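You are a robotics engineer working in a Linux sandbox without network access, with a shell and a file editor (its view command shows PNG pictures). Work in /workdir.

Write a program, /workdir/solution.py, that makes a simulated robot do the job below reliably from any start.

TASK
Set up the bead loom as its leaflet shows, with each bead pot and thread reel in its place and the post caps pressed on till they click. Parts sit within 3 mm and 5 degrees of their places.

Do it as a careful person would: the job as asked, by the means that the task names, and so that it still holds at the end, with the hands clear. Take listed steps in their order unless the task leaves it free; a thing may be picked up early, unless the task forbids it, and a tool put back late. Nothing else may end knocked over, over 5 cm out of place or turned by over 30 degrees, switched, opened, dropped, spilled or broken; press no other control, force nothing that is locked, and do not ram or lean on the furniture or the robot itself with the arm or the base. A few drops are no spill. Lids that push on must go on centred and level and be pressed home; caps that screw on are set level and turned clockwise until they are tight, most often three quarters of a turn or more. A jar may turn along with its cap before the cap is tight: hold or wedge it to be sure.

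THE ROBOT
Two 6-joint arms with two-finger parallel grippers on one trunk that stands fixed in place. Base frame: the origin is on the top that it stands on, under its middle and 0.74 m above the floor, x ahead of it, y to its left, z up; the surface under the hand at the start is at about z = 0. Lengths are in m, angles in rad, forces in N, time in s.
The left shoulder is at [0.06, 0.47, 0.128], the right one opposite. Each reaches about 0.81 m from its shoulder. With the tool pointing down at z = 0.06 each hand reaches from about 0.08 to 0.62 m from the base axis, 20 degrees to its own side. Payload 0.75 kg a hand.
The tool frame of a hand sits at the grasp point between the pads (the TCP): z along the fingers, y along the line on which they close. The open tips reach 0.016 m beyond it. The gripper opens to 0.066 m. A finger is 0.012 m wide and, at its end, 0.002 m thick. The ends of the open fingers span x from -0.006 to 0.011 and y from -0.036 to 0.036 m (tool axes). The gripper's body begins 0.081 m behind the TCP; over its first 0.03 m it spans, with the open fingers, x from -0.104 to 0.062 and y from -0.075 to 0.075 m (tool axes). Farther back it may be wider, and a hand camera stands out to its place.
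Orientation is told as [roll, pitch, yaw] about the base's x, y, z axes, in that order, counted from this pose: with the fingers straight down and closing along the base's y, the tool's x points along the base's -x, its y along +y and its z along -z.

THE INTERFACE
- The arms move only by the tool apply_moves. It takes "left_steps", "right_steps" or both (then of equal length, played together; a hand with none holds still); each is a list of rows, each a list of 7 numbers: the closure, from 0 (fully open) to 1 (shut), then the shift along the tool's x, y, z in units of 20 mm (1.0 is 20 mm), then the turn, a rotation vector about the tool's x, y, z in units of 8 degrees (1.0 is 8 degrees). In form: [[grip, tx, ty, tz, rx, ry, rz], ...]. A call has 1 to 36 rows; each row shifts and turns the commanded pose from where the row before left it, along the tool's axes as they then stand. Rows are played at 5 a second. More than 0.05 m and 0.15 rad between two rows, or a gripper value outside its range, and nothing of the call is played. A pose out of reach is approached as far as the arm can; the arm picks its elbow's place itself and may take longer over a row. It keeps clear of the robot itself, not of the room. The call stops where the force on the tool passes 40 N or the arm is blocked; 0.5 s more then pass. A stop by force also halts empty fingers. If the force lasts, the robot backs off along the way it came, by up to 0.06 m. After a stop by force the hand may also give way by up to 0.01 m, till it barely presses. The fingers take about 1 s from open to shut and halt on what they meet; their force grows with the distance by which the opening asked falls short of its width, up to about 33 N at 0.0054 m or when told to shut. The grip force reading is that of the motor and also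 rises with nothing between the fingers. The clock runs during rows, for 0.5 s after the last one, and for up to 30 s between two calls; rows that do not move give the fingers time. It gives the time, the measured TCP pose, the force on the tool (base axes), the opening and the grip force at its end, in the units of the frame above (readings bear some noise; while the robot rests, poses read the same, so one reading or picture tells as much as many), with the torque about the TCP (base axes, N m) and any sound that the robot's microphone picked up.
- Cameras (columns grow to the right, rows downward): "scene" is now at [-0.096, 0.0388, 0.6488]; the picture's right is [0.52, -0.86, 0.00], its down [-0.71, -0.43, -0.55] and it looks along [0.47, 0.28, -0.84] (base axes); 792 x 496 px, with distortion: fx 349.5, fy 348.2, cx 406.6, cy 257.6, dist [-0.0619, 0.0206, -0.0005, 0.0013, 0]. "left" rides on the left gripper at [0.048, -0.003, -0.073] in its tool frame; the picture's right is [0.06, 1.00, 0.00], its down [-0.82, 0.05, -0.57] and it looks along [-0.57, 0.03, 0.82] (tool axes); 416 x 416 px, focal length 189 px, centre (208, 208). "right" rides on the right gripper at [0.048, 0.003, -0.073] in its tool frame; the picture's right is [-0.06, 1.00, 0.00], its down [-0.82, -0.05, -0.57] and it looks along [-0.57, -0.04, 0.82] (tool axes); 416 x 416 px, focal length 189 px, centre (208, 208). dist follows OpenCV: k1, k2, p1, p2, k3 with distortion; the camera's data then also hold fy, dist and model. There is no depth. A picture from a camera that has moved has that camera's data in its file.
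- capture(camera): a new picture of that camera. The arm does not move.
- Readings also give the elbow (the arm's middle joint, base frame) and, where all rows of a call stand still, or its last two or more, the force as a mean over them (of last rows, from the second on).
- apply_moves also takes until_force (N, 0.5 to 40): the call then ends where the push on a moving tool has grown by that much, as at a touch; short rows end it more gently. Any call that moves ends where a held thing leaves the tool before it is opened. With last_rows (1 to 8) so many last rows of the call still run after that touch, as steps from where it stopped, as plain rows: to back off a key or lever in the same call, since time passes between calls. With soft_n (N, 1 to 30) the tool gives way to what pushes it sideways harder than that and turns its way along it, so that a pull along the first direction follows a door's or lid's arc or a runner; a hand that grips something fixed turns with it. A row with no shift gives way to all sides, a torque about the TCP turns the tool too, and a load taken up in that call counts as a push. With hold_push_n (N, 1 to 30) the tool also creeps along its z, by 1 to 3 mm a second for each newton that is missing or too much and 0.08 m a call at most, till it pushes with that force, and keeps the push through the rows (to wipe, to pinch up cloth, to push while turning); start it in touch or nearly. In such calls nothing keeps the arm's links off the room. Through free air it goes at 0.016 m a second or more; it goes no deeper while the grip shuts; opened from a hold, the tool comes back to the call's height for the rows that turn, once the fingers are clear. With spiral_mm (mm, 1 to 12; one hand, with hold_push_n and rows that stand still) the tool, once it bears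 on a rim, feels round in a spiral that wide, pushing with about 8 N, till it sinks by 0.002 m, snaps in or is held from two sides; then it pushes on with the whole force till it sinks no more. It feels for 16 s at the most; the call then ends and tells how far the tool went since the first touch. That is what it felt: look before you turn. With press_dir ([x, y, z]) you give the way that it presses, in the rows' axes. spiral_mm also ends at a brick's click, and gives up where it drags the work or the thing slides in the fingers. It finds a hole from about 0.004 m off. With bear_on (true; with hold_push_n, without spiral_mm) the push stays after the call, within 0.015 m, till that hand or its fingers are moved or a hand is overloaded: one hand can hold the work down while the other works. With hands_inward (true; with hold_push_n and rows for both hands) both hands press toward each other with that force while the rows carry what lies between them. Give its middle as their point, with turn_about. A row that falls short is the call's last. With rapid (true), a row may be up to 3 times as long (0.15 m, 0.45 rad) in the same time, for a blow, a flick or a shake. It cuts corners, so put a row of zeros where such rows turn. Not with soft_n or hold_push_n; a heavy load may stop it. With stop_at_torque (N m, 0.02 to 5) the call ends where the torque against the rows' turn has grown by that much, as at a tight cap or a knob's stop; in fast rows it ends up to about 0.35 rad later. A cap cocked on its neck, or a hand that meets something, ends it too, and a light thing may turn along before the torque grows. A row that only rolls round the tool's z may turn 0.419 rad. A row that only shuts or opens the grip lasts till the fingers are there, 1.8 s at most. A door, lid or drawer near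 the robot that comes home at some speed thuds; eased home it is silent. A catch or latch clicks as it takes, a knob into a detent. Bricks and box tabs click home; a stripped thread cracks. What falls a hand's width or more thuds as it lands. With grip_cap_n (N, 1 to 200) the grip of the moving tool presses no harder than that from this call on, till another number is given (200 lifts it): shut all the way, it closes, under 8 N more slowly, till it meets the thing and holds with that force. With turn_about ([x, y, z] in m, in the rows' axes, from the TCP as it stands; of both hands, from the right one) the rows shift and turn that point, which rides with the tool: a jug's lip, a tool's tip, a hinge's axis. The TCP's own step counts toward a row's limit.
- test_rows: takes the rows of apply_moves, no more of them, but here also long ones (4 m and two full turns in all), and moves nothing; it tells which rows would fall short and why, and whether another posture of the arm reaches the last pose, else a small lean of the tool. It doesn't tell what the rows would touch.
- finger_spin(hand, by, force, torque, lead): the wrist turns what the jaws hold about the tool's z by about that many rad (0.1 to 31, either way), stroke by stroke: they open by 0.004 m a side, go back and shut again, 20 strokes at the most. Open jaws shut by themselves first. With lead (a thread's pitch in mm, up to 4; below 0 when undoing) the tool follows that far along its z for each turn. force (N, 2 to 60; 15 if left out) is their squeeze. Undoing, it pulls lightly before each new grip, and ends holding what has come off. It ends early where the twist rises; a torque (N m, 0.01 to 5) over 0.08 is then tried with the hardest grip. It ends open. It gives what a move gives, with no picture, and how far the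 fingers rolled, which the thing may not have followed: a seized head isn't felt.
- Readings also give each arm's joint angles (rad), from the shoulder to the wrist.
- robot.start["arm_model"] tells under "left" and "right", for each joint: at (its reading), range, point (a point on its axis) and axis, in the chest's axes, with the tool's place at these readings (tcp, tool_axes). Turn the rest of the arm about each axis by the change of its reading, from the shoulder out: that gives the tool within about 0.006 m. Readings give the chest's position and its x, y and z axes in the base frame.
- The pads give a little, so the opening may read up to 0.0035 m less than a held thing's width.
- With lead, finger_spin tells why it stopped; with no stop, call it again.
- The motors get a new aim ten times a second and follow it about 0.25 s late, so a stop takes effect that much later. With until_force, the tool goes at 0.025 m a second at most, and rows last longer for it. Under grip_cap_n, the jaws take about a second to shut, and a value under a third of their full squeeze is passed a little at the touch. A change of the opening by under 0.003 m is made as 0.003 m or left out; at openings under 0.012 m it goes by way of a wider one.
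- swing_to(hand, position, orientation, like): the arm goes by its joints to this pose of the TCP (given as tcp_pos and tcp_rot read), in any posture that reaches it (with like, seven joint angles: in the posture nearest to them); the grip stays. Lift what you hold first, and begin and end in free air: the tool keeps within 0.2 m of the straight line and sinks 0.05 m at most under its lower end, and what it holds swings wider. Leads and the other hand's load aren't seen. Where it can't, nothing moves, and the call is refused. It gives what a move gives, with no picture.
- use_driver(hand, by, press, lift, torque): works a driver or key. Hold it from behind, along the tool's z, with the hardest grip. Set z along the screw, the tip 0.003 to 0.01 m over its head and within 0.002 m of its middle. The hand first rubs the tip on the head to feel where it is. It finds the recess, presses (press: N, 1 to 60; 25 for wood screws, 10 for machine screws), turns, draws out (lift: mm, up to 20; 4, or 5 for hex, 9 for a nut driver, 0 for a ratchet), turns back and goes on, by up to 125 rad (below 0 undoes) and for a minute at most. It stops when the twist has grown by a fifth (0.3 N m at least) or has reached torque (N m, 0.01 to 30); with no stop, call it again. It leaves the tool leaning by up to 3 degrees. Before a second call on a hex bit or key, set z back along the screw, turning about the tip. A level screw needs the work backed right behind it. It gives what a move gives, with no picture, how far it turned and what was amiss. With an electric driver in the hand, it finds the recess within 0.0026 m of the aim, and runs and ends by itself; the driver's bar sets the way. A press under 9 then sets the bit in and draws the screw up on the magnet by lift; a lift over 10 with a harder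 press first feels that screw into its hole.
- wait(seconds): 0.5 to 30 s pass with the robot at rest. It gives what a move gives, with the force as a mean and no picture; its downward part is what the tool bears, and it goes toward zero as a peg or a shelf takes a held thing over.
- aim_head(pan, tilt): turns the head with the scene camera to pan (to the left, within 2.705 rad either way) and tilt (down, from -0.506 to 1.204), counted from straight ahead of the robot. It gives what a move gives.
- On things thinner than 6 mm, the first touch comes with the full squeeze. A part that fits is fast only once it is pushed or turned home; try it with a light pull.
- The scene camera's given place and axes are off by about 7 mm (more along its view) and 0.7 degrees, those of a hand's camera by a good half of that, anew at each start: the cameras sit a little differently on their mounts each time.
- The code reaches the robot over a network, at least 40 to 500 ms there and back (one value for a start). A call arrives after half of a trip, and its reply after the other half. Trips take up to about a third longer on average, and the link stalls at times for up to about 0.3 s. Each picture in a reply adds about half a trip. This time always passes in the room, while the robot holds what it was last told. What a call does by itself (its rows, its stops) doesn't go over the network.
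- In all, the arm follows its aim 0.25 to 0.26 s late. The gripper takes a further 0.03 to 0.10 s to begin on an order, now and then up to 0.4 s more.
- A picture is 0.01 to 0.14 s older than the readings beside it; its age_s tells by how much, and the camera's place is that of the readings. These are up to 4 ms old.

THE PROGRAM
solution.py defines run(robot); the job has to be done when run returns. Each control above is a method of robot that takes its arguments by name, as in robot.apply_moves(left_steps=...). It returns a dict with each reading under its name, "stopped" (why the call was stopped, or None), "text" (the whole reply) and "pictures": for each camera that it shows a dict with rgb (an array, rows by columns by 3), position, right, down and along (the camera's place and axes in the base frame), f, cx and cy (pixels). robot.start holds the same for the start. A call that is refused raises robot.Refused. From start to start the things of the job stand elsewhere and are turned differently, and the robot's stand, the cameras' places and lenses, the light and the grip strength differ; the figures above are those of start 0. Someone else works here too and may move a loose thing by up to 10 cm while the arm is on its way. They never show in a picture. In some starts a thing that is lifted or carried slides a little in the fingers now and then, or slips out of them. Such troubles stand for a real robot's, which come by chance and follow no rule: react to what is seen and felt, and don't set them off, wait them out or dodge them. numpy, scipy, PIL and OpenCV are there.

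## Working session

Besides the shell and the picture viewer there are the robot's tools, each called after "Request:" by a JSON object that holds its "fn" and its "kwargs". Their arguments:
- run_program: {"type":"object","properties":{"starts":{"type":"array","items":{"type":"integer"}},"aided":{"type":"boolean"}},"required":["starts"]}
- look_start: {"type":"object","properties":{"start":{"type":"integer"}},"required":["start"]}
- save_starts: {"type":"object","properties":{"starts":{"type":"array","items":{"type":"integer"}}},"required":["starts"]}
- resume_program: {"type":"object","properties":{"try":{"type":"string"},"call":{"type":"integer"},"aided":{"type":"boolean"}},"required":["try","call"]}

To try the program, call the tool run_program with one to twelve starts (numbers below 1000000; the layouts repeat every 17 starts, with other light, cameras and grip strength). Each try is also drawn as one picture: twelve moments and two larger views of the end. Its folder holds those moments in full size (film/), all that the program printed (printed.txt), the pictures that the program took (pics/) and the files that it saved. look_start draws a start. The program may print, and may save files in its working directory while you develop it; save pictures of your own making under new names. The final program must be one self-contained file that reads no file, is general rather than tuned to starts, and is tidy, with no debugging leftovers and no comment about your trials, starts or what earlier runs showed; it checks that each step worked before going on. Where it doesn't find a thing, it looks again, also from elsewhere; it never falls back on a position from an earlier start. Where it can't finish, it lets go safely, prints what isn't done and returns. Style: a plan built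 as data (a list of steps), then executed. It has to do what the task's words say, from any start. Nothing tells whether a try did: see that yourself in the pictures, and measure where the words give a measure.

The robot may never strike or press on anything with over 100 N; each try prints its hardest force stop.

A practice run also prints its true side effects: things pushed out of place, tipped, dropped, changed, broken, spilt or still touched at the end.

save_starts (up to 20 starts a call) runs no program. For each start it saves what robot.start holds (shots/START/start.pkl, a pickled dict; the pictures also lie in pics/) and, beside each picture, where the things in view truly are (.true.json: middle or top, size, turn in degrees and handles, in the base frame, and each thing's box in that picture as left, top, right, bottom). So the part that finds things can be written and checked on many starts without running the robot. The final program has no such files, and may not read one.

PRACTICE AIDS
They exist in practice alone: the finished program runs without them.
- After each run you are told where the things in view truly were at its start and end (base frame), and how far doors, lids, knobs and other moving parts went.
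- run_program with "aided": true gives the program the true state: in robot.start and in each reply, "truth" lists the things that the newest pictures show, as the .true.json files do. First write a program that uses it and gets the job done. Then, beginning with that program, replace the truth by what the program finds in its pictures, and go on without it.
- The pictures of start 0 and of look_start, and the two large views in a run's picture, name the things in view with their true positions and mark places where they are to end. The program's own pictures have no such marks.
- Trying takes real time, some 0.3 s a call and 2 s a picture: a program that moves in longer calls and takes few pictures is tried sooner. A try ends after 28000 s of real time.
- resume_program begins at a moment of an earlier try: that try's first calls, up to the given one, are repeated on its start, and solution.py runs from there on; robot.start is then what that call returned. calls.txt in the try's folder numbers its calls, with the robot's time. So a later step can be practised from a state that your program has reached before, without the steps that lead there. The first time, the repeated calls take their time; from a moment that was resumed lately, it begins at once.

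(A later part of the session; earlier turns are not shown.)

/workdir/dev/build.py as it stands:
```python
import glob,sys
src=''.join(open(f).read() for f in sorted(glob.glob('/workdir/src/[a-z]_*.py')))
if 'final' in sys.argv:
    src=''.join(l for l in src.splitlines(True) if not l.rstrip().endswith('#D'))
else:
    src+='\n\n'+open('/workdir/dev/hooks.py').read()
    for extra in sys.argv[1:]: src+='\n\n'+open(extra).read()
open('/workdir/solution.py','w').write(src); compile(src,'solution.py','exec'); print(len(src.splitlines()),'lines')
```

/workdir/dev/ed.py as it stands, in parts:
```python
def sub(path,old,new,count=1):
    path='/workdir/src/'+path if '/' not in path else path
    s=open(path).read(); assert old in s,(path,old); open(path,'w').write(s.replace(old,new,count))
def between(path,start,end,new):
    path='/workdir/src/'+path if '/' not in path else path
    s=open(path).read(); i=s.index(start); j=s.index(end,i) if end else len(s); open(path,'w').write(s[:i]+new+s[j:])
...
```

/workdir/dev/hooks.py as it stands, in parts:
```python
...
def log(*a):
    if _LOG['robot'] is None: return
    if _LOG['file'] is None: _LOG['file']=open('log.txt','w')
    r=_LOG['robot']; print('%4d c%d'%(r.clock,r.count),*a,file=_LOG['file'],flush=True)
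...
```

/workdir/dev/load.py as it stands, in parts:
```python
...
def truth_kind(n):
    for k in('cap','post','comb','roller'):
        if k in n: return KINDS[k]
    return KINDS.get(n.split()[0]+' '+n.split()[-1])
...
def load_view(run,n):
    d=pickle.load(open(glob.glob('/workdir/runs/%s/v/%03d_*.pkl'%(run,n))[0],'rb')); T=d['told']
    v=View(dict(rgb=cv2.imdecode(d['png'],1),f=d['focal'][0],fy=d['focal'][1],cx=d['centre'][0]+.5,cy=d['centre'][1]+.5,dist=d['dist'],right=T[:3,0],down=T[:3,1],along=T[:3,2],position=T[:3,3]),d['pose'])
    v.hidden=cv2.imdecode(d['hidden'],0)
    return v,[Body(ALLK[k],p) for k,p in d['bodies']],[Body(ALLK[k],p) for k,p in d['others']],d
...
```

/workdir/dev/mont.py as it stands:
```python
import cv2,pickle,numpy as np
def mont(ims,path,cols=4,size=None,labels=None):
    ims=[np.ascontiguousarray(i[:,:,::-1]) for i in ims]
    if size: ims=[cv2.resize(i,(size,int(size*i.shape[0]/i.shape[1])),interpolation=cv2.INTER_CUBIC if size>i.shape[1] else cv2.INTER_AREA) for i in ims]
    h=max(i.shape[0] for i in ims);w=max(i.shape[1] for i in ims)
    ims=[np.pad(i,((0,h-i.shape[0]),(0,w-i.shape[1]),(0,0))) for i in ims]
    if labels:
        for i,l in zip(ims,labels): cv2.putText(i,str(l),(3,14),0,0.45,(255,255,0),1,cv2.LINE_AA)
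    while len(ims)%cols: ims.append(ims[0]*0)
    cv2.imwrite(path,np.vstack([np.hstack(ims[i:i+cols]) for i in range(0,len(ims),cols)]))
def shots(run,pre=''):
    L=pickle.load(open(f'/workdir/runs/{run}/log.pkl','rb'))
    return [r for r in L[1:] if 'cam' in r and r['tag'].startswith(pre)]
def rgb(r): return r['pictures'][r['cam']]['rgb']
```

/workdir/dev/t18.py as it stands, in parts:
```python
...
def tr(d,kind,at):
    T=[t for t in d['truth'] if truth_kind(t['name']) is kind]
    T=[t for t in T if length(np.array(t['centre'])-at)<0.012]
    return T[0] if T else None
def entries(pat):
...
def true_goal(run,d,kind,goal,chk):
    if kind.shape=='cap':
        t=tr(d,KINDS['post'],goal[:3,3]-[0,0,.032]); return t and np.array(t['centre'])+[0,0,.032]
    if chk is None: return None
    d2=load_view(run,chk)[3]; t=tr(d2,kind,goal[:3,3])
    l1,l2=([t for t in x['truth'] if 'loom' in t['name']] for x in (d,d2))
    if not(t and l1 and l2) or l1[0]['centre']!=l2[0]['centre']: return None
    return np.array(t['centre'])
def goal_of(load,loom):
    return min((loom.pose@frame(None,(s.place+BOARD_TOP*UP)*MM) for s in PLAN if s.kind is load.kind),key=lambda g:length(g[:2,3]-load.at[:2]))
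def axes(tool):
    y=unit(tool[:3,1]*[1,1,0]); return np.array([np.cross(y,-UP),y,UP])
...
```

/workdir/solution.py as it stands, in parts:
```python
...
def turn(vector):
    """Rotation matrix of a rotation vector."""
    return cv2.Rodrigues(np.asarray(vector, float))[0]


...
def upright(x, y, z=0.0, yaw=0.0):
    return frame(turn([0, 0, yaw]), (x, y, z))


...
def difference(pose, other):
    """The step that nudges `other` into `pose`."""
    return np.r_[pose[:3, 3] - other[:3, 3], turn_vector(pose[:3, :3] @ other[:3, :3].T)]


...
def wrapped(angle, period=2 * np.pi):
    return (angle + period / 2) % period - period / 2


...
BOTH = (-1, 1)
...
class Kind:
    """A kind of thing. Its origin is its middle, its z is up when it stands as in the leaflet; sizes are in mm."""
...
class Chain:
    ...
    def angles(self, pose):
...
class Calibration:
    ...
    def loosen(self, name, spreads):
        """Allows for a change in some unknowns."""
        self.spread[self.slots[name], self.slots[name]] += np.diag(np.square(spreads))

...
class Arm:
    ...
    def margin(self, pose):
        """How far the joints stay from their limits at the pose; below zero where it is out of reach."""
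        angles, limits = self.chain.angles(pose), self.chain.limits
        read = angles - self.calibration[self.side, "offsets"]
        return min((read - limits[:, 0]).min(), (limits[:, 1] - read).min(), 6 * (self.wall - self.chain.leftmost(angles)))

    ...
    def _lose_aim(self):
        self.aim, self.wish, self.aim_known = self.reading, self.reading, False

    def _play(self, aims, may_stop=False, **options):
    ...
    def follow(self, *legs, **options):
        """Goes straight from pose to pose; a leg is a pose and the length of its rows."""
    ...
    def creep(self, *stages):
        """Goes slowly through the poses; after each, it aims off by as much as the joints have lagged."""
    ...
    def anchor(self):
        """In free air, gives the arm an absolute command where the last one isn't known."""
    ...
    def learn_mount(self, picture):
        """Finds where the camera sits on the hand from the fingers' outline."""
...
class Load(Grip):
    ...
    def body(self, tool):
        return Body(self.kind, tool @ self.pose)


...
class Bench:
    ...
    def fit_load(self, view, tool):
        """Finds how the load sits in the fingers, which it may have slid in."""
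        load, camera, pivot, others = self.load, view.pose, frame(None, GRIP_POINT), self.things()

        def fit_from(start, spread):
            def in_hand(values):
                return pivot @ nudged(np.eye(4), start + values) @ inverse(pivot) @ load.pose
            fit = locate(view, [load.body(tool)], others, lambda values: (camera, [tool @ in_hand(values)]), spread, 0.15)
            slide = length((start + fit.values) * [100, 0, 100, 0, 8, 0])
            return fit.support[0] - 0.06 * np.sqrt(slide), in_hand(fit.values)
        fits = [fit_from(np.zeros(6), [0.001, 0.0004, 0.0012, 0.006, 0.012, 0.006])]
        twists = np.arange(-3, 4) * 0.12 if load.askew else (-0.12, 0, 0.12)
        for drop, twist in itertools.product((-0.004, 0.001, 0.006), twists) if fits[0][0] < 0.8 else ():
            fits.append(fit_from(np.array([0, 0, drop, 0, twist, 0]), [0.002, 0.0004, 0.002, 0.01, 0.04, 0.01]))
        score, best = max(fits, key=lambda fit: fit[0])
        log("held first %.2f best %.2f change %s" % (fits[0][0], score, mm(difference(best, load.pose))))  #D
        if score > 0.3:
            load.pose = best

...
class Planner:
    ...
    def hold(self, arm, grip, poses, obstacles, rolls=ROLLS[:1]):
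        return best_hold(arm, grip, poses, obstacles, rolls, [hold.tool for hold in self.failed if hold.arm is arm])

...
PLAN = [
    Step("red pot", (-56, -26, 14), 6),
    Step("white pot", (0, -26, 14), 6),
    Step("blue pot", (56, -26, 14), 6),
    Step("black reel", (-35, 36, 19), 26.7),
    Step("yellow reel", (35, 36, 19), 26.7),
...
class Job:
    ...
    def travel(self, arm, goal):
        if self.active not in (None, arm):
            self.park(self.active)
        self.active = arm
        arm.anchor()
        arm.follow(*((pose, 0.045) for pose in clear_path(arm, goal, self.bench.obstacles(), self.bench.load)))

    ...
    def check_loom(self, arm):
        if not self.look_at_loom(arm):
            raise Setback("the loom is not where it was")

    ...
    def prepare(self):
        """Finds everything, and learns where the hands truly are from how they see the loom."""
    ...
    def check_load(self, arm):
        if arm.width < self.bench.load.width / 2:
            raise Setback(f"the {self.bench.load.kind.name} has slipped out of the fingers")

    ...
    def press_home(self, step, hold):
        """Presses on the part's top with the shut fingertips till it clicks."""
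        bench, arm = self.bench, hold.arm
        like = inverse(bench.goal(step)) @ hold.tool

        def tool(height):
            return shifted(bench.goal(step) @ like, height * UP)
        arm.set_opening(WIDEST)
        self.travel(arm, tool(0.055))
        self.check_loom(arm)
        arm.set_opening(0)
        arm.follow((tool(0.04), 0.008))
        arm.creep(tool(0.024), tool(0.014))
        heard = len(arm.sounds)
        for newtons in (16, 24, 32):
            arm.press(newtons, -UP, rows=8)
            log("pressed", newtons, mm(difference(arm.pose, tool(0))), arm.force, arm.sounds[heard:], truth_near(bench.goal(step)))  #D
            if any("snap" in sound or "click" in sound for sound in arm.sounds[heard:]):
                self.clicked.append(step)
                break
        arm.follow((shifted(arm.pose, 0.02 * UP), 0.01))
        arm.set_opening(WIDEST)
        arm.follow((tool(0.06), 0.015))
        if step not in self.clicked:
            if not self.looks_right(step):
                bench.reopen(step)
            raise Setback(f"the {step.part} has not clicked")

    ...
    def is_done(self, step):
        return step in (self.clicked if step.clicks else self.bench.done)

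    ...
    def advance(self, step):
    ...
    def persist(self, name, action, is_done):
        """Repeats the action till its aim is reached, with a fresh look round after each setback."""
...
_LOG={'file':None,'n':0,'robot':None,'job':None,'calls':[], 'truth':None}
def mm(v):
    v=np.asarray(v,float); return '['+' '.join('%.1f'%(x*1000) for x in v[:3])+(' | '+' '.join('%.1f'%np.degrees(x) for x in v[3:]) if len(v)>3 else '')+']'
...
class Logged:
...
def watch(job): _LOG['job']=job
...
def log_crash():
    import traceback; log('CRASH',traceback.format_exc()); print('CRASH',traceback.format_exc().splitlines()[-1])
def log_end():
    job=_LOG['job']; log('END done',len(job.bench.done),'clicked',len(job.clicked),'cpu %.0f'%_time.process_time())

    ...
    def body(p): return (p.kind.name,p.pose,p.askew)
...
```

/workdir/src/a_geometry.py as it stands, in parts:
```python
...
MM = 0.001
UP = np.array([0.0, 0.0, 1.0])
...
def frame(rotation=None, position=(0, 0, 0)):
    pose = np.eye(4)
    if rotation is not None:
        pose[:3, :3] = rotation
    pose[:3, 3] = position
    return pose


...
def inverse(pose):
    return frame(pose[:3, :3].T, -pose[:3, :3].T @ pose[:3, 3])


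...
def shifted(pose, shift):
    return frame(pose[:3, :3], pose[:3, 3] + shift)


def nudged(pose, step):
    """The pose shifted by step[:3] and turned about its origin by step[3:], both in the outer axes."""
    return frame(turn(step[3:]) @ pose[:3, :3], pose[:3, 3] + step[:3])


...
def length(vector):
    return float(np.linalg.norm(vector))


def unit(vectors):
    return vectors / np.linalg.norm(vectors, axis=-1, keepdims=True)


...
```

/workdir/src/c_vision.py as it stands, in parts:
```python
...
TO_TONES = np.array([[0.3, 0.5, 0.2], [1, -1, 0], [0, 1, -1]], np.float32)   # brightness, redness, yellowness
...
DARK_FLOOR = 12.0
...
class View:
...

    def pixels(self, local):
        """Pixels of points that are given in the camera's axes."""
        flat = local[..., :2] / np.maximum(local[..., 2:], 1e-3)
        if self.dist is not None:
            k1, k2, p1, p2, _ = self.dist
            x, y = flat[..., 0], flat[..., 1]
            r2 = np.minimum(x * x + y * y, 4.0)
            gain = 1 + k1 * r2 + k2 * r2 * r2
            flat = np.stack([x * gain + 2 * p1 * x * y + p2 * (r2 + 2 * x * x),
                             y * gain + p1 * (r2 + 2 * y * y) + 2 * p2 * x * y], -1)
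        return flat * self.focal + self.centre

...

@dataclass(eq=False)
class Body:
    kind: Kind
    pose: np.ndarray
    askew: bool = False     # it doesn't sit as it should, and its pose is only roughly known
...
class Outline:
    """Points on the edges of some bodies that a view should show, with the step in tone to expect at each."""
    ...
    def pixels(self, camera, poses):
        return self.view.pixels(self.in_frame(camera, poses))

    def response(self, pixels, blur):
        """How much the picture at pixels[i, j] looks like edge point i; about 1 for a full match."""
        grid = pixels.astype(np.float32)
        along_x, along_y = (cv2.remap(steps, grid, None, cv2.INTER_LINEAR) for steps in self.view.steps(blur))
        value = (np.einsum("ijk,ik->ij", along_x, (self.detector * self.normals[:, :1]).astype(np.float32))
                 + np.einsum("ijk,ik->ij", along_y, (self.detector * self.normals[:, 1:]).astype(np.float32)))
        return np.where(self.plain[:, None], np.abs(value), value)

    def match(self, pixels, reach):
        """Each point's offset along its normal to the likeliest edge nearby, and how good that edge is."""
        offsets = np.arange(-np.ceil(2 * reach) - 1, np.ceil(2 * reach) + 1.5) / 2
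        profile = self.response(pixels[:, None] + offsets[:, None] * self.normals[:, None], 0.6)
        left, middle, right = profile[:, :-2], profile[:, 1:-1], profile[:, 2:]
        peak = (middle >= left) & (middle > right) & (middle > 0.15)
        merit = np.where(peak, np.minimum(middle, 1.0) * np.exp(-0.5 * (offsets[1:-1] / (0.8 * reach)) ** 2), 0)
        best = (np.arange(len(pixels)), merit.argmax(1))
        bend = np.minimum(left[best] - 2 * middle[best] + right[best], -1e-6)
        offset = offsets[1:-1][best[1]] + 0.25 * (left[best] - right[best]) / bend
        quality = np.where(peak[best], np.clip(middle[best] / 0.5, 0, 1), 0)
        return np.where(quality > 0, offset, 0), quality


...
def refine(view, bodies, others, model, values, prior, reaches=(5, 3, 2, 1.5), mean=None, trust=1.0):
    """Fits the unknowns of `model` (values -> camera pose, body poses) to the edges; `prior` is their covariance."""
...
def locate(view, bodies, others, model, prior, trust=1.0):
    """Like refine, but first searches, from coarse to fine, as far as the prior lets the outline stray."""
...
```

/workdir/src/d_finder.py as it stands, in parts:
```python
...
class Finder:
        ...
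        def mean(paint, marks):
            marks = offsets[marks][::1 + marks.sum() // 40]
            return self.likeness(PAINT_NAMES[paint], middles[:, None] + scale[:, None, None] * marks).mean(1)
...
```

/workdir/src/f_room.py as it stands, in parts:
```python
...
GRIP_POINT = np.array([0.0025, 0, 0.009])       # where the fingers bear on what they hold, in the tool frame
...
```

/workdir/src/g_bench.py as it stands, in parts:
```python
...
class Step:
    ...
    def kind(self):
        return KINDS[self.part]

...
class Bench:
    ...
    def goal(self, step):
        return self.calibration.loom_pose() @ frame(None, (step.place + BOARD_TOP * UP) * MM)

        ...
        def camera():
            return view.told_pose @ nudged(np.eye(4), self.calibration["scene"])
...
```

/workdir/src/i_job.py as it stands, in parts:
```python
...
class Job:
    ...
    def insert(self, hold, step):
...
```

```bash
cd /workdir; cat > dev/t26.py <<'EOF'
# held fits: true tilt (from the z extent) at the first look of each carry against the fitted twist
exec(open('/workdir/dev/load.py').read())
import re
for run in sorted(os.path.basename(p) for p in glob.glob('/workdir/runs/'+sys.argv[1])):
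    L=open(f'/workdir/runs/{run}/log.txt').read().split('\n'); fresh=False
    for i,l in enumerate(L):
        if 'gripped' in l: fresh=True
        if 'held first' in l and fresh:
            fresh=False
            v=[float(x) for x in re.findall(r'-?\d+\.\d',l.split('change')[1])]
            n=int(L[i+1].split()[2][:3]); view,B,O,d=load_view(run,n); b=B[0]
            T=[t for t in d['truth'] or [] if truth_kind(t['name']) is b.kind and length(np.array(t['centre'])-b.at)<0.02]
            if not T: continue
            h=1000*(T[0]['foot_top_z'][1]-T[0]['foot_top_z'][0]); mine=2000*b.rise
            if abs(v[4])>2 or h>b.kind.size[2]+2.5: print(run,n,b.kind.name,l.split('held')[1],'true h %.0f fit h %.1f nominal %.0f'%(h,mine,b.kind.size[2]))
EOF
python3 dev/t26.py '01[35]*'
```

```text
013_start19 103 roller  first 0.67 best 0.68 change [0.2 0.2 0.0 | 0.0 0.0 0.0] true h 31 fit h 30.4 nominal 23
013_start19 109 roller  first 0.61 best 0.62 change [-1.4 0.1 -0.6 | 0.1 -0.0 -0.1] true h 34 fit h 33.5 nominal 23Traceback (most recent call last):
  File "/workdir/dev/t26.py", line 11, in <module>
    n=int(L[i+1].split()[2][:3]); view,B,O,d=load_view(run,n); b=B[0]
ValueError: invalid literal for int() with base 10: 'cre'
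```

```bash
cd /workdir; python3 - <<'EOF'
s=open('dev/t26.py').read()
s=s.replace("n=int(L[i+1].split()[2][:3]);","w=L[i+1].split()[2][:3]\n            if not w.isdigit(): continue\n            n=int(w);").replace("if abs(v[4])>2 or h>b.kind.size[2]+2.5:","if b.kind.shape!='roller' and (abs(v[4])>2 or abs(h-mine)>1.5):")
open('dev/t26.py','w').write(s)
EOF
python3 dev/t26.py '01[35]*'
```

```text
013_start20 13 red pot  first 0.59 best 0.67 change [-2.3 0.1 -0.9 | 0.0 -6.7 0.0] true h 28 fit h 32.0 nominal 28
013_start21 15 red pot  first 0.47 best 0.82 change [-1.3 0.0 -5.4 | 0.0 -6.6 0.0] true h 28 fit h 32.3 nominal 28
013_start21 21 white pot  first 0.70 best 0.94 change [-3.0 -0.1 -0.9 | -0.0 -6.8 -0.0] true h 28 fit h 32.5 nominal 28
013_start21 51 comb  first 0.57 best 0.67 change [1.1 0.0 -3.1 | -0.0 1.2 -0.0] true h 60 fit h 62.0 nominal 60
013_start22 11 red pot  first 0.59 best 0.74 change [0.2 -0.0 -3.4 | -0.0 -7.2 -0.0] true h 28 fit h 32.6 nominal 28
013_start22 23 blue pot  first 0.44 best 0.64 change [2.9 0.0 0.5 | -0.0 -0.2 0.0] true h 30 fit h 28.5 nominal 28
013_start23 55 post  first 0.51 best 0.87 change [-0.2 0.2 -1.6 | 0.0 -3.7 0.0] true h 66 fit h 65.5 nominal 64
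013_start25 112 cap  first 0.46 best 0.82 change [-1.1 0.0 0.2 | -0.0 -6.8 0.0] true h 17 fit h 19.0 nominal 16
015_start17 11 red pot  first 0.61 best 0.61 change [1.1 0.0 0.7 | 0.0 0.1 -0.0] true h 30 fit h 28.1 nominal 28
015_start17 23 blue pot  first 0.69 best 0.72 change [0.6 0.1 1.0 | 0.0 6.8 0.0] true h 28 fit h 32.2 nominal 28
015_start17 104 cap  first 0.60 best 0.78 change [0.5 -0.0 1.7 | -0.0 6.8 0.0] true h 17 fit h 19.5 nominal 16
015_start17 118 cap  first 0.56 best 0.77 change [-1.4 0.0 -0.1 | -0.0 -6.9 0.0] true h 16 fit h 19.6 nominal 16
015_start17 174 cap  first 0.05 best 0.61 change [5.1 0.0 3.6 | -0.0 0.7 0.0] true h 28 fit h 16.4 nominal 16
015_start17 177 cap  first 0.54 best 0.62 change [-2.7 -0.0 4.0 | -0.0 -6.9 0.0] true h 17 fit h 19.6 nominal 16
```

```bash
cd /workdir; cat > dev/t27.py <<'EOF'
# variants of the in-hand fit against the truth at the last look before entry
exec(open('/workdir/dev/t18.py').read().split("if __name__")[0])
import re
def cases(pat):
  for run,prev,n,chk,sp in entries(pat):
    L=open(f'/workdir/runs/{run}/log.txt').read().split('\n')
    i=next(k for k,l in enumerate(L) if ' %03d_loom'%n in l); j=max(k for k in range(i) if 'gripped' in L[k])
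    if any('at entry' in l for l in L[j:i]): continue
    v,B,O,d=load_view(run,n); load,loom=B[:2]; goal=goal_of(load,loom); t=tr(d,load.kind,load.at); g=true_goal(run,d,load.kind,goal,chk)
    if t is None or g is None: continue
    tool=d['tool']; pose=inverse(tool)@load.pose
    for l in L[j:i][::-1]:
        if 'held first' in l:
            c=np.array([float(x) for x in re.findall(r'-?\d+\.\d',l.split('change')[1])]); pose=nudged(pose,-np.r_[c[:3]*MM,np.radians(c[3:])])
    true=np.array(t['centre'])+(goal[:3,3]-g)
    yield dict(run=run,n=n,view=v,kind=load.kind,tool=tool,prior=pose,old=inverse(tool)@load.pose,others=B[1:],true=true)
def err(c,pose): return axes(c['tool'])@((c['tool']@pose)[:3,3]-c['true'])*1000
def fit(c,ray=0.002,sx=0.001,sz=0.001,tw=0.012,pen=0.1):
    view,tool,pose=c['view'],c['tool'],c['prior']; camera=view.pose.copy(); pivot=frame(None,GRIP_POINT)
    sight=unit((tool@pose)[:3,3]-camera[:3,3]); down=tool[:3,:3].T@-UP*[1,0,1]
    def one(drop,spread):
        def in_hand(v): return shifted(pivot@nudged(np.eye(4),v[:6])@inverse(pivot)@pose,(drop+v[6])*down)
        f=locate(view,[Body(c['kind'],tool@pose)],c['others'],lambda v:(camera,[shifted(tool@in_hand(v),v[7]*sight)]),[sx,0.0003,sz,0.006,tw,0.006,spread,ray],0.15)
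        return f.support[0]-pen*(drop!=0),in_hand(f.values),f.values[7]*1000,drop
    return max([one(0,1e-4),one(0.004,0.002),one(0.009,0.002)],key=lambda f:f[0])
if __name__=='__main__':
  C=[c for p in('013*','015_start17','012*') for c in cases(p)]
  R={}
  for c in C:
    f=fit(c); g=fit(c,ray=1e-5)
    R.setdefault(c['kind'].shape,[]).append([err(c,c['prior']),err(c,c['old']),err(c,f[1]),err(c,g[1])])
    if c['kind'].shape=='cap' or f[3] or np.abs(R[c['kind'].shape][-1][2]).max()>2.5: print(c['run'],c['n'],c['kind'].name,*np.round(R[c['kind'].shape][-1],1),'sup %.2f ray %.1f drop %.0f'%(f[0],f[2],f[3]*1000),'| %.2f %.0f'%(g[0],g[3]*1000))
  for k,E in R.items():
    E=np.array(E); print(k,len(E))
    for name,e in zip(('prior','old','ray','noray'),E.transpose(1,0,2)): print('   %6s'%name,'mean',e.mean(0),'rms',np.sqrt((e**2).mean(0)))
EOF
time python3 dev/t27.py
```

```text
013_start19 34 black reel [-4.5 -0.8 -1.7] [-1.7 -0.9 -0.4] [-4.  -0.8 -1.6] [-4.  -0.7 -2. ] sup 0.82 ray -1.8 drop 0 | 0.38 0
013_start19 57 comb [ 0.8 -0.6 -4.8] [ 0.5 -0.5 -2.1] [ 0.3 -0.5 -4.1] [ 0.9 -0.5 -3.1] sup 0.67 ray -2.0 drop 0 | 0.61 0
013_start19 63 post [-1.7  0.1 -5.2] [-2.3  0.3 -2.2] [-2.6  0.2 -3.8] [-1.8  0.2 -6.9] sup 0.53 ray -1.8 drop 0 | 0.49 4
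013_start19 118 cap [-0.2 -0.1 -1.8] [ 0.2  0.1 -3.2] [ 0.2 -0.  -1.8] [ 0.2 -0.  -1.8] sup 0.82 ray 0.0 drop 0 | 0.82 0
013_start19 141 cap [ 0.6  0.5 -1. ] [-0.6  0.5 -1.2] [-0.3  0.4 -0.6] [-0.2  0.4 -0.5] sup 0.86 ray -0.4 drop 0 | 0.85 0
013_start20 94 cap [-3.1 -0.2  1.5] [-2.4 -0.  -2.3] [-2.6 -0.2 -2.5] [-2.5 -0.2 -2.5] sup 0.61 ray -1.1 drop 4 | 0.46 4
013_start20 102 cap [0.9 0.8 1.6] [ 1.3  0.8 -0.7] [1.4 0.8 1.4] [1.4 0.8 1.4] sup 0.69 ray 0.4 drop 0 | 0.68 0
013_start21 52 comb [-0.1 -0.2 -4.3] [ 0.4 -0.3 -1.3] [-0.3 -0.3 -3.7] [ 0.2 -0.3 -2.1] sup 0.63 ray -2.1 drop 0 | 0.60 0
013_start21 75 post [-2.9  0.6 -1.5] [-1.2  0.9  0.2] [-2.5  0.8 -1. ] [-3.   0.5 -0.7] sup 0.77 ray -2.0 drop 0 | 0.54 0
013_start22 42 comb [ 1.2  0.2 -3.3] [ 0.3  0.2 -1.1] [ 0.3  0.1 -2.8] [ 0.5  0.1 -1.6] sup 0.62 ray -1.6 drop 0 | 0.58 0
013_start23 44 comb [-0.3 -1.5  5.2] [-0.7 -1.2  0.1] [-0.5 -1.4  4.5] [-0.7 -1.2  0.1] sup 0.73 ray 2.9 drop 0 | 0.69 4
013_start23 87 post [-0.7  0.6 -3.4] [-0.9  1.  -1.8] [-1.1  0.9 -2.5] [-0.8  0.8 -2. ] sup 0.90 ray -1.5 drop 0 | 0.74 4
013_start23 105 cap [-0.5  0.2 -2.2] [-2.   0.2 -2.2] [-1.7  0.2 -1.6] [-1.6  0.2 -1.8] sup 0.79 ray -0.9 drop 0 | 0.54 0
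013_start23 127 cap [-4.1  0.3 -1.6] [-1.4  0.3 -0.6] [-3.3  0.3 -2. ] [-3.9  0.3 -1.9] sup 0.63 ray -1.6 drop 0 | 0.30 0
013_start25 33 black reel [-0.  -0.3 -2.9] [-0.6 -0.2 -2.1] [-0.6 -0.2 -2.6] [-0.5 -0.2 -2.6] sup 0.97 ray -0.9 drop 0 | 0.88 0
013_start25 57 post [-0.2 -0.5 -3.5] [-1.3 -0.4 -2.6] [-1.  -0.5 -2.6] [-0.8 -0.5 -2.2] sup 0.84 ray -1.3 drop 0 | 0.75 4
013_start25 103 cap [-1.4  0.2 -1.5] [-1.8  0.2 -2.5] [-1.4  0.2 -1.3] [-1.3  0.2 -1.4] sup 0.67 ray -0.5 drop 0 | 0.66 0
013_start25 113 cap [ 0.2 -0.1 -1.4] [-1.  -0.1 -2.7] [-0.6 -0.1 -1.3] [-0.6 -0.1 -1.3] sup 0.56 ray -0.0 drop 0 | 0.56 0
015_start17 75 post [-3.4 -0.2 -0.9] [-2.7 -0.  -0.4] [-3.3 -0.1 -0.6] [-3.4 -0.2 -0.3] sup 0.75 ray -1.0 drop 0 | 0.70 0
015_start17 81 post [-2.3 -0.3 -3.2] [-0.6 -0.  -1.5] [-2.  -0.2 -2.9] [-2.4 -0.4 -2.6] sup 0.89 ray -1.4 drop 0 | 0.64 0
015_start17 87 post [ 0.  -0.8 -3.5] [-0.2 -0.8 -1.3] [-0.2 -0.8 -3.1] [-0.2 -0.8 -3.1] sup 0.87 ray -1.6 drop 0 | 0.48 0
015_start17 105 cap [-1.8  0.3  2.2] [-0.8  0.4  0.6] [-1.1  0.4  1.9] [-1.   0.4  1.9] sup 0.46 ray 0.5 drop 0 | 0.44 0
015_start17 119 cap [ 0.4 -0.5 -3.2] [-1.2 -0.5 -4.3] [-0.2 -0.5 -2.9] [-0.4 -0.5 -2.9] sup 0.56 ray -0.8 drop 0 | 0.55 0
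015_start17 178 cap [-0.3 -1.2 -1.1] [-1.6 -1.2 -5.7] [ 0.1 -1.1 -1.2] [ 0.1 -1.1 -1.2] sup 0.48 ray -0.0 drop 0 | 0.47 0
012_start13 56 post [-1.   0.4 -3.5] [-1.3  0.4 -2.1] [-1.5  0.4 -2.8] [-1.4  0.4 -2.3] sup 0.89 ray -1.5 drop 0 | 0.86 0
012_start13 103 cap [-2.9  0.9 -1.3] [-1.8  1.  -2.3] [-1.8  0.9 -2.1] [-2.4  0.9 -2. ] sup 0.45 ray -1.2 drop 0 | 0.27 0
012_start2 18 white pot [-2.7  0.   1.8] [1.2 0.  1.4] [-2.4 -0.  -2.2] [-2.7 -0.  -2.1] sup 0.30 ray -0.6 drop 4 | 0.45 4
pot 18
    prior mean [-0.68 -0.12  0.2 ] rms [1.71 0.6  1.02]
      old mean [-0.14 -0.14  0.01] rms [1.   0.62 1.24]
      ray mean [-0.47 -0.12 -0.28] rms [1.12 0.61 0.97]
    noray mean [-0.47 -0.12 -0.25] rms [1.13 0.6  1.  ]
reel 17
    prior mean [-0.67 -0.35 -0.59] rms [1.82 0.7  1.12]
      old mean [-0.58 -0.25 -0.6 ] rms [1.1  0.64 0.89]
      ray mean [-0.72 -0.31 -0.59] rms [1.39 0.67 1.01]
    noray mean [-0.68 -0.31 -0.65] rms [1.33 0.67 1.03]
comb 15
    prior mean [-0.07 -0.31 -0.8 ] rms [0.7  0.64 2.64]
      old mean [-0.06 -0.23 -0.36] rms [0.53 0.59 0.8 ]
      ray mean [-0.27 -0.24 -0.65] rms [0.58 0.6  2.18]
    noray mean [-0.18 -0.24 -0.58] rms [0.65 0.58 1.27]
post 24
    prior mean [-1.08 -0.2  -2.45] rms [1.59 0.63 2.67]
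      old mean [-1.16 -0.04 -1.1 ] rms [1.37 0.63 1.31]
      ray mean [-1.47 -0.12 -1.78] rms [1.71 0.62 2.  ]
    noray mean [-1.4  -0.17 -1.71] rms [1.69 0.62 2.18]
roller 11
    prior mean [0.46 0.13 0.11] rms [1.34 0.78 0.87]
      old mean [-0.12  0.46  1.2 ] rms [0.7  0.81 1.79]
      ray mean [-0.17  0.23  0.42] rms [1.01 0.74 0.9 ]
    noray mean [-0.    0.26  0.49] rms [0.86 0.73 0.82]
cap 12
    prior mean [-1.01  0.1  -0.82] rms [1.86 0.55 1.79]
      old mean [-1.08  0.14 -2.25] rms [1.46 0.57 2.78]
      ray mean [-0.94  0.11 -1.16] rms [1.58 0.55 1.81]
    noray mean [-1.01  0.1  -1.16] rms [1.72 0.55 1.81]
real	0m17.164s
user	0m21.230s
sys	0m1.120s
```

```bash
cd /workdir; cat > dev/t28.py <<'EOF'
exec(open('/workdir/dev/t27.py').read().split("if __name__")[0])
def old_fit(c,twists=(0,),spread2=[0.002, 0.0004, 0.002, 0.01, 0.04, 0.01]):
    view,tool,pose=c['view'],c['tool'],c['prior']; camera=view.pose.copy(); pivot=frame(None,GRIP_POINT)
    def fit_from(start, spread):
        def in_hand(values): return pivot @ nudged(np.eye(4), start + values) @ inverse(pivot) @ pose
        fit = locate(view, [Body(c['kind'],tool@pose)], c['others'], lambda values: (camera, [tool @ in_hand(values)]), spread, 0.15)
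        return fit.support[0] - 0.06 * np.sqrt(length((start + fit.values) * [100, 0, 100, 0, 8, 0])), in_hand(fit.values)
    for _ in range(2):
        fits = [fit_from(np.zeros(6), [0.001, 0.0004, 0.0012, 0.006, 0.012, 0.006])]
        for drop, twist in itertools.product((-0.004, 0.001, 0.006), twists) if fits[0][0] < 0.8 else ():
            fits.append(fit_from(np.array([0, 0, drop, 0, twist, 0]), spread2))
        score,best=max(fits,key=lambda f:f[0])
        if score>0.3: pose=best
    return score,pose
_match=Outline.match
def make(power):
  def match(self,pixels,reach):
    off,q=_match(self,pixels,reach)
    v=self.view
    if not hasattr(v,'level'): v.level=(cv2.GaussianBlur(v.rgb.astype(np.float32),(0,0),2.6)+DARK_FLOOR)@TO_TONES[0]; v.sharp=(cv2.GaussianBlur(v.rgb.astype(np.float32),(0,0),0.6)+3)@TO_TONES[0]
    offs=off[:,None]+np.array([-0.75,0,0.75]); grid=(pixels[:,None]+offs[...,None]*self.normals[:,None]).astype(np.float32)
    p=self.response(grid,0.6)*cv2.remap(v.level,grid,None,cv2.INTER_LINEAR)*cv2.remap(v.sharp,grid,None,cv2.INTER_LINEAR)**power
    l,m,r=p.T; d=np.clip(0.375*(l-r)/np.minimum(l-2*m+r,-1e-6),-0.8,0.8)
    return np.where(q>0,off+d,0),q
  return match
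C=[c for p in('013*','015_start17','012*') for c in cases(p)]
R={}
names=('prior','old','notwist','raw','gamma.5')
for c in C:
    row=[err(c,c['prior']),err(c,c['old'])]; s=[0,0]
    for m in(_match,make(0),make(0.5)):
        Outline.match=m; f=old_fit(c); row.append(err(c,f[1])); s.append(f[0])
    R.setdefault(c['kind'].shape,[]).append(np.c_[row,s])
for k,E in R.items():
    E=np.array(E); print(k,len(E))
    for name,e in zip(names,E.transpose(1,0,2)): print('   %8s'%name,'mean',e.mean(0),'rms',np.sqrt((e[:,:3]**2).mean(0)),'max',np.abs(e[:,:3]).max(0))
EOF
time python3 dev/t28.py
```

```text
Traceback (most recent call last):
  File "/workdir/dev/t28.py", line 1, in <module>
    exec(open('/workdir/dev/t27.py').read().split("if __name__")[0])
    ~~~~^^^^^^^^^^^^^^^^^^^^^^^^^^^^^^^^^^^^^^^^^^^^^^^^^^^^^^^^^^^^
  File "<string>", line 2
    exec(open('/workdir/dev/t18.py').read().split("
                                                  ^
SyntaxError: unterminated string literal (detected at line 2)

real	0m0.031s
user	0m0.022s
sys	0m0.009s
```

```bash
cd /workdir; sed -i '1s/.*/exec(open("\/workdir\/dev\/t27.py").read().split("\\nif __name__")[0])/' dev/t28.py; time python3 dev/t28.py
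```

```text
pot 18
      prior mean [-0.68 -0.12  0.2   0.  ] rms [1.71 0.6  1.02] max [3.23 1.57 1.94]
        old mean [-0.14 -0.14  0.01  0.  ] rms [1.   0.62 1.24] max [2.33 1.57 2.83]
    notwist mean [ 0.01 -0.14  0.04  0.62] rms [1.6  0.61 1.46] max [4.12 1.49 3.12]
        raw mean [ 0.3  -0.14  0.48  0.63] rms [1.13 0.62 1.13] max [2.43 1.63 2.84]
    gamma.5 mean [-0.29 -0.14  0.05  0.64] rms [0.92 0.61 1.41] max [1.79 1.52 3.06]
reel 17
      prior mean [-0.67 -0.35 -0.59  0.  ] rms [1.82 0.7  1.12] max [4.46 2.31 2.89]
        old mean [-0.58 -0.25 -0.6   0.  ] rms [1.1  0.64 0.89] max [3.04 2.11 2.14]
    notwist mean [-0.5  -0.25 -0.54  0.85] rms [0.94 0.64 0.82] max [2.13 2.12 2.17]
        raw mean [-0.42 -0.27 -0.48  0.84] rms [0.93 0.66 0.93] max [2.29 2.19 2.61]
    gamma.5 mean [-0.2  -0.3  -0.38  0.78] rms [0.88 0.67 1.13] max [2.04 2.18 3.72]
comb 15
      prior mean [-0.07 -0.31 -0.8   0.  ] rms [0.7  0.64 2.64] max [1.22 1.47 5.16]
        old mean [-0.06 -0.23 -0.36  0.  ] rms [0.53 0.59 0.8 ] max [1.02 1.23 2.1 ]
    notwist mean [-0.06 -0.24 -0.21  0.71] rms [0.49 0.59 0.71] max [0.71 1.23 1.92]
        raw mean [-0.03 -0.24 -0.11  0.72] rms [0.49 0.59 0.66] max [0.82 1.22 1.7 ]
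    gamma.5 mean [-0.02 -0.25  0.    0.73] rms [0.48 0.61 0.65] max [0.86 1.27 1.53]
post 24
      prior mean [-1.08 -0.2  -2.45  0.  ] rms [1.59 0.63 2.67] max [3.44 1.54 5.24]
        old mean [-1.16 -0.04 -1.1   0.  ] rms [1.37 0.63 1.31] max [2.66 1.34 2.55]
    notwist mean [-0.73 -0.08 -0.64  0.89] rms [0.97 0.63 1.01] max [2.25 1.45 1.9 ]
        raw mean [-0.57 -0.08 -0.46  0.9 ] rms [0.82 0.63 0.89] max [2.08 1.41 1.94]
    gamma.5 mean [-0.06 -0.09  0.1   0.89] rms [0.68 0.63 0.64] max [1.94 1.44 1.18]
roller 11
      prior mean [0.46 0.13 0.11 0.  ] rms [1.34 0.78 0.87] max [2.78 1.56 1.72]
        old mean [-0.12  0.46  1.2   0.  ] rms [0.7  0.81 1.79] max [1.38 1.8  4.95]
    notwist mean [0.01 0.38 1.23 0.59] rms [0.92 0.69 1.72] max [1.54 1.54 3.65]
        raw mean [-0.01  0.47  1.25  0.6 ] rms [0.86 0.71 1.62] max [1.59 1.43 3.54]
    gamma.5 mean [0.1  0.37 1.41 0.6 ] rms [0.97 0.74 2.02] max [1.56 1.27 4.08]
cap 12
      prior mean [-1.01  0.1  -0.82  0.  ] rms [1.86 0.55 1.79] max [4.07 1.16 3.2 ]
        old mean [-1.08  0.14 -2.25  0.  ] rms [1.46 0.57 2.78] max [2.4  1.17 5.72]
    notwist mean [-0.39  0.15 -0.72  0.71] rms [0.88 0.55 1.32] max [1.43 1.06 2.57]
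        raw mean [-0.35  0.15 -0.51  0.69] rms [0.86 0.54 0.99] max [1.35 1.06 1.74]
    gamma.5 mean [-0.27  0.15 -0.01  0.71] rms [0.75 0.55 1.09] max [1.35 1.1  1.68]
real	1m7.830s
user	1m56.764s
sys	0m1.190s
```

```bash
cd /workdir; cat dev/ed.py; python3 - <<'EOF'
import sys; sys.path.insert(0,'dev')
from ed import *
sub(C,'''    def pixels(self, local):
        """Pixels of points that are given in the camera's axes."""''','''    @functools.cached_property
    def light(self):
        """A factor that turns the steps back into steps in light; in log tone an edge lies too far to its dark side."""
        image = self.rgb.astype(np.float32) @ TO_TONES[0]
        return (cv2.GaussianBlur(image, (0, 0), 2.6) + DARK_FLOOR) * np.sqrt(cv2.GaussianBlur(image, (0, 0), 0.6) + 3)

    def pixels(self, local):
        """Pixels of points that are given in the camera's axes."""''')
between(C,'''        offsets = np.arange(-np.ceil(2 * reach) - 1''','''

@dataclass
class Fit:''','''        offsets = np.arange(-np.ceil(2 * reach) - 2, np.ceil(2 * reach) + 2.5) / 2
        grid = np.float32(pixels[:, None] + offsets[:, None] * self.normals[:, None])
        profile, points = self.response(grid, 0.6), np.arange(len(pixels))
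        middle = profile[:, 2:-2]
        peak = (middle >= profile[:, 1:-3]) & (middle > profile[:, 3:-1]) & (middle > 0.15)
        best = np.where(peak, np.minimum(middle, 1.0) * np.exp(-0.5 * (offsets[2:-2] / (0.8 * reach)) ** 2), 0).argmax(1)
        quality = np.where(peak, np.clip(middle / 0.5, 0, 1), 0)[points, best]
        profile *= cv2.remap(self.view.light, grid, None, cv2.INTER_LINEAR)
        before, top, after = (profile[points, best + step] for step in (0, 2, 4))
        offset = offsets[best + 2] + np.clip(0.5 * (before - after) / np.minimum(before - 2 * top + after, -1e-6), -0.9, 0.9)
        return np.where(quality > 0, offset, 0), quality
''')
EOF
grep -n "class Fit" -B16 src/c_vision.py | head -40
cat > dev/t29.py <<'EOF'
exec(open("/workdir/dev/t28.py").read().split("_match=Outline")[0])
new=Outline.match
def old(self, pixels, reach):
        offsets = np.arange(-np.ceil(2 * reach) - 1, np.ceil(2 * reach) + 1.5) / 2
        profile = self.response(pixels[:, None] + offsets[:, None] * self.normals[:, None], 0.6)
        left, middle, right = profile[:, :-2], profile[:, 1:-1], profile[:, 2:]
        peak = (middle >= left) & (middle > right) & (middle > 0.15)
        merit = np.where(peak, np.minimum(middle, 1.0) * np.exp(-0.5 * (offsets[1:-1] / (0.8 * reach)) ** 2), 0)
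        best = (np.arange(len(pixels)), merit.argmax(1))
        bend = np.minimum(left[best] - 2 * middle[best] + right[best], -1e-6)
        offset = offsets[1:-1][best[1]] + 0.25 * (left[best] - right[best]) / bend
        quality = np.where(peak[best], np.clip(middle[best] / 0.5, 0, 1), 0)
        return np.where(quality > 0, offset, 0), quality
C=[c for p in('013*','015_start17','012*') for c in cases(p)]
R={}
for c in C:
    row=[]
    for m in(old,new):
        Outline.match=m; f=old_fit(c); v=c['view']; cam=v.pose.copy()
        g=refine(v,c['others'],[Body(c['kind'],c['tool']@f[1])],lambda x:(nudged(cam,x),[b.pose for b in c['others']]),np.zeros(6),[.002]*3+[.005]*3,(2,1.5),trust=.15); v.pose=cam
        row.append(np.r_[err(c,f[1]),f[0],g.support@g.seen/max(g.seen.sum(),100)])
    R.setdefault(c['kind'].shape,[]).append(row)
for k,E in R.items():
    E=np.array(E); print(k,len(E))
    for name,e in zip(('old','new'),E.transpose(1,0,2)): print('   %8s'%name,'mean',e.mean(0),'rms',np.sqrt((e[:,:3]**2).mean(0)),'max',np.abs(e[:,:3]).max(0))
EOF
time python3 dev/t29.py
```

```text
def sub(path,old,new,count=1):
    path='/workdir/src/'+path if '/' not in path else path
    s=open(path).read(); assert old in s,(path,old); open(path,'w').write(s.replace(old,new,count))
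def between(path,start,end,new):
    path='/workdir/src/'+path if '/' not in path else path
    s=open(path).read(); i=s.index(start); j=s.index(end,i) if end else len(s); open(path,'w').write(s[:i]+new+s[j:])
A,B,C,D,E,F,G,H,I='a_geometry.py b_shapes.py c_vision.py d_finder.py e_arm.py f_room.py g_bench.py h_moves.py i_job.py'.split()
191-    def match(self, pixels, reach):
192-        """Each point's offset along its normal to the likeliest edge nearby, and how good that edge is."""
193-        offsets = np.arange(-np.ceil(2 * reach) - 2, np.ceil(2 * reach) + 2.5) / 2
194-        grid = np.float32(pixels[:, None] + offsets[:, None] * self.normals[:, None])
195-        profile, points = self.response(grid, 0.6), np.arange(len(pixels))
196-        middle = profile[:, 2:-2]
197-        peak = (middle >= profile[:, 1:-3]) & (middle > profile[:, 3:-1]) & (middle > 0.15)
198-        best = np.where(peak, np.minimum(middle, 1.0) * np.exp(-0.5 * (offsets[2:-2] / (0.8 * reach)) ** 2), 0).argmax(1)
199-        quality = np.where(peak, np.clip(middle / 0.5, 0, 1), 0)[points, best]
200-        profile *= cv2.remap(self.view.light, grid, None, cv2.INTER_LINEAR)
201-        before, top, after = (profile[points, best + step] for step in (0, 2, 4))
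202-        offset = offsets[best + 2] + np.clip(0.5 * (before - after) / np.minimum(before - 2 * top + after, -1e-6), -0.9, 0.9)
203-        return np.where(quality > 0, offset, 0), quality
204-
205-
206-@dataclass
207:class Fit:
pot 18
        old mean [ 0.01 -0.14  0.04  0.62  0.8 ] rms [1.6  0.61 1.46] max [4.12 1.49 3.12]
        new mean [-0.23 -0.13  0.14  0.65  0.77] rms [0.89 0.6  1.43] max [1.84 1.52 3.07]
reel 17
        old mean [-0.5  -0.25 -0.54  0.85  0.76] rms [0.94 0.64 0.82] max [2.13 2.12 2.17]
        new mean [-0.2  -0.3  -0.4   0.79  0.73] rms [0.89 0.67 1.02] max [2.02 2.17 3.27]
comb 15
        old mean [-0.06 -0.24 -0.21  0.71  0.76] rms [0.49 0.59 0.71] max [0.71 1.23 1.92]
        new mean [-0.03 -0.24  0.01  0.74  0.74] rms [0.52 0.6  0.66] max [0.92 1.25 1.57]
post 24
        old mean [-0.73 -0.08 -0.64  0.89  0.73] rms [0.97 0.63 1.01] max [2.25 1.45 1.9 ]
        new mean [-0.1  -0.08  0.16  0.89  0.74] rms [0.69 0.63 0.77] max [1.94 1.44 2.13]
roller 11
        old mean [0.01 0.38 1.23 0.59 0.75] rms [0.92 0.69 1.72] max [1.54 1.54 3.65]
        new mean [-0.06  0.4   0.96  0.6   0.76] rms [0.86 0.75 1.5 ] max [1.51 1.49 4.04]
cap 12
        old mean [-0.39  0.15 -0.72  0.71  0.67] rms [0.88 0.55 1.32] max [1.43 1.06 2.57]
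        new mean [-0.27  0.15 -0.02  0.71  0.67] rms [0.77 0.54 0.95] max [1.35 1.06 1.57]
real	0m53.186s
user	1m27.367s
sys	0m1.140s
```

```bash
cd /workdir; python3 - <<'EOF'
import sys; sys.path.insert(0,'dev')
from ed import *
sub(G,"np.arange(-3, 4) * 0.12 if load.askew else (-0.12, 0, 0.12)","np.arange(-3, 4) * 0.12 if load.askew else [0]")
sub(I,"(16, 24, 32)","(16, 23, 30)")
EOF
cat > dev/x_caps.py <<'EOF'
_full_run=run
def _cap(arm):
    T=[t for t in _LOG['now'] or [] if 'cap' in t['name'] and t['centre'][2]>0.05]
    return T[0] if T else None
def _trials(self,hold,step):
    bench, arm, load, depth = self.bench, hold.arm, self.bench.load, step.depth * MM
    like = inverse(bench.goal(step)) @ hold.part
    rng=np.random.default_rng(_START); mouth=upright(0,0,-0.0079)
    def part(height,d=np.zeros(3),c=np.zeros(3),out=0,tilt=0):
        return shifted(bench.goal(step) @ frame(None,out*c) @ mouth @ frame(turn(tilt*np.cross(UP,c))) @ inverse(mouth) @ like, height * UP+d)
    def tool(*a): return part(*a) @ load.tool()
    def error(): return difference(load.body(arm.pose).pose, bench.goal(step) @ like)
    def tr(R):
        c=_cap(arm); P=[t for t in _LOG['now'] or [] if 'post' in t['name'] and 'cap' not in t['name'] and t['centre'][2]>0.045]
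        if not c or not P: return 'none'
        d=(np.array(c['centre'])-P[0]['centre'])
        return 'T %s h%.0f p%.0f'%(mm(np.r_[(R.T@d)[:2],c['centre'][2]-0.083]),1000*(c['foot_top_z'][1]-c['foot_top_z'][0]),1000*(P[0]['foot_top_z'][1]-P[0]['foot_top_z'][0]))
    self.travel(arm, tool(0.05))
    for n in range(16):
        s='EFGH'[(n+_START)%4]; a=rng.uniform(0,6.28); d=rng.uniform(0.0003,0.0022)*np.array([np.cos(a),np.sin(a),0])
        tilt,out,over,push=dict(E=(8,4.2,4,3),F=(12,4.2,4,3),G=(12,4.2,7,2),H=(12,4.2,3,0))[s]; tilt=np.radians(tilt); out*=MM; over*=MM
        self.check_load(arm); self.check_loom(arm)
        cs=[unit(np.array([a,b,0.])) for a in BOTH for b in BOTH]; rng.shuffle(cs)
        c=max(cs,key=lambda c:min(0.05,arm.margin(tool(depth,d,c,out,tilt))))
        if arm.margin(tool(depth,d,c,out,tilt))<-0.02: break
        arm.anchor()
        arm.follow((tool(depth + 0.04,d,c,out,tilt), 0.015))
        arm.follow((tool(depth + 0.03,d,c,out,tilt), 0.005))
        arm.creep(tool(depth + 0.019,d,c,out,tilt), tool(depth + 0.009,d,c,out,tilt))
        self.check_loom(arm)
        arm.creep(tool(depth + 0.005,d,c,out,tilt), tool(depth + 0.002,d,c,out,tilt))
        G=bench.goal(step)[:3,:3]; R=G@np.diag([np.sign(c[0]),np.sign(c[1]),1]); wc=G@c
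        rad=np.degrees(wrapped(np.arctan2(wc[1],wc[0])-arm.chain.angles(arm.pose)[0]))
        def state(): return mm(R.T@error()[:3])+' '+tr(R)+' F'+str(np.round(R.T@arm.force).astype(int))
        def pressed(stages):
            aims=[]; base=arm.aim; first=tool(depth,d,c,*stages[0][:2])
            for (o0,t0,_),(o1,t1,k) in zip(stages,stages[1:]):
                aims+=[nudged(base,difference(tool(depth,d,c,o0+(o1-o0)*u,t0+(t1-t0)*u),first)) for u in np.arange(1,k+1)/k]
            arm._play(aims,may_stop=True,hold_push_n=push,press_dir=[float(v) for v in arm.pose[:3,:3].T@-UP]); arm._lose_aim()
        s0=state()
        if s=='H':
            arm.follow(*[(nudged(p,arm.bias),0.0015) for p in (tool(depth,d,c,out,tilt),tool(depth-0.002,d,c,-over,tilt))],may_stop=True); s1=state()
            arm.follow(*[(nudged(tool(depth-0.002-0.0035*u,d,c,-over*(1-0.7*u),tilt*(1-u)),arm.bias),0.01) for u in np.arange(1,7)/6],may_stop=True)
        else:
            pressed([(out,tilt,0),(out,tilt,3),(-over,tilt,7)]); s1=state()
            pressed([(-over,tilt,0),(-over/2,0,6),(0,0,3)])
        log('TRIAL',s,'lean %.0f dir %.0f'%(np.degrees(load.lean),rad),s0,'->',s1,'->',state(),arm.sounds)
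        if arm.sounds: break
        bench.calibration.loosen("loom", [0.002, 0.002, 0.01])
        arm.follow((shifted(arm.pose, 0.04 * UP), 0.008))
    raise KeyboardInterrupt
def run(robot):
    global _START
    _START=int(os.getcwd().split('start')[-1])
    robot=Logged(robot); job=Job(robot,PLAN); watch(job); b=job.bench
    try:
        for arm in b.arms: arm.learn_mount(robot.start["pictures"][arm.side])
        job.prepare()
        caps=[np.array(t['centre']) for t in robot.start['truth'] if 'cap' in t['name']]
        post=PLAN[7+_START%4]; cap=PLAN[13+_START%4]
        job.persist(post,lambda: job.advance(post),lambda: job.is_done(post))
        Job.insert=_trials
        keep=[p for p in b.loose if p.kind.name=='cap' and any(length(p.at-c)<0.02 for c in caps)]
        for p in b.loose:
            if p.kind.name=='cap' and p not in keep and keep: p.kind=Kind('cap',p.kind.size,p.kind.solids)
        b.missing=lambda: []
        for _ in range(8): job.advance(cap)
    except KeyboardInterrupt: pass
    except Exception: log_crash()
    log_end()
EOF
python3 dev/build.py dev/x_caps.py; python3 -c "import ast;ast.parse(open('solution.py').read())"
```

```text
2273 lines
```

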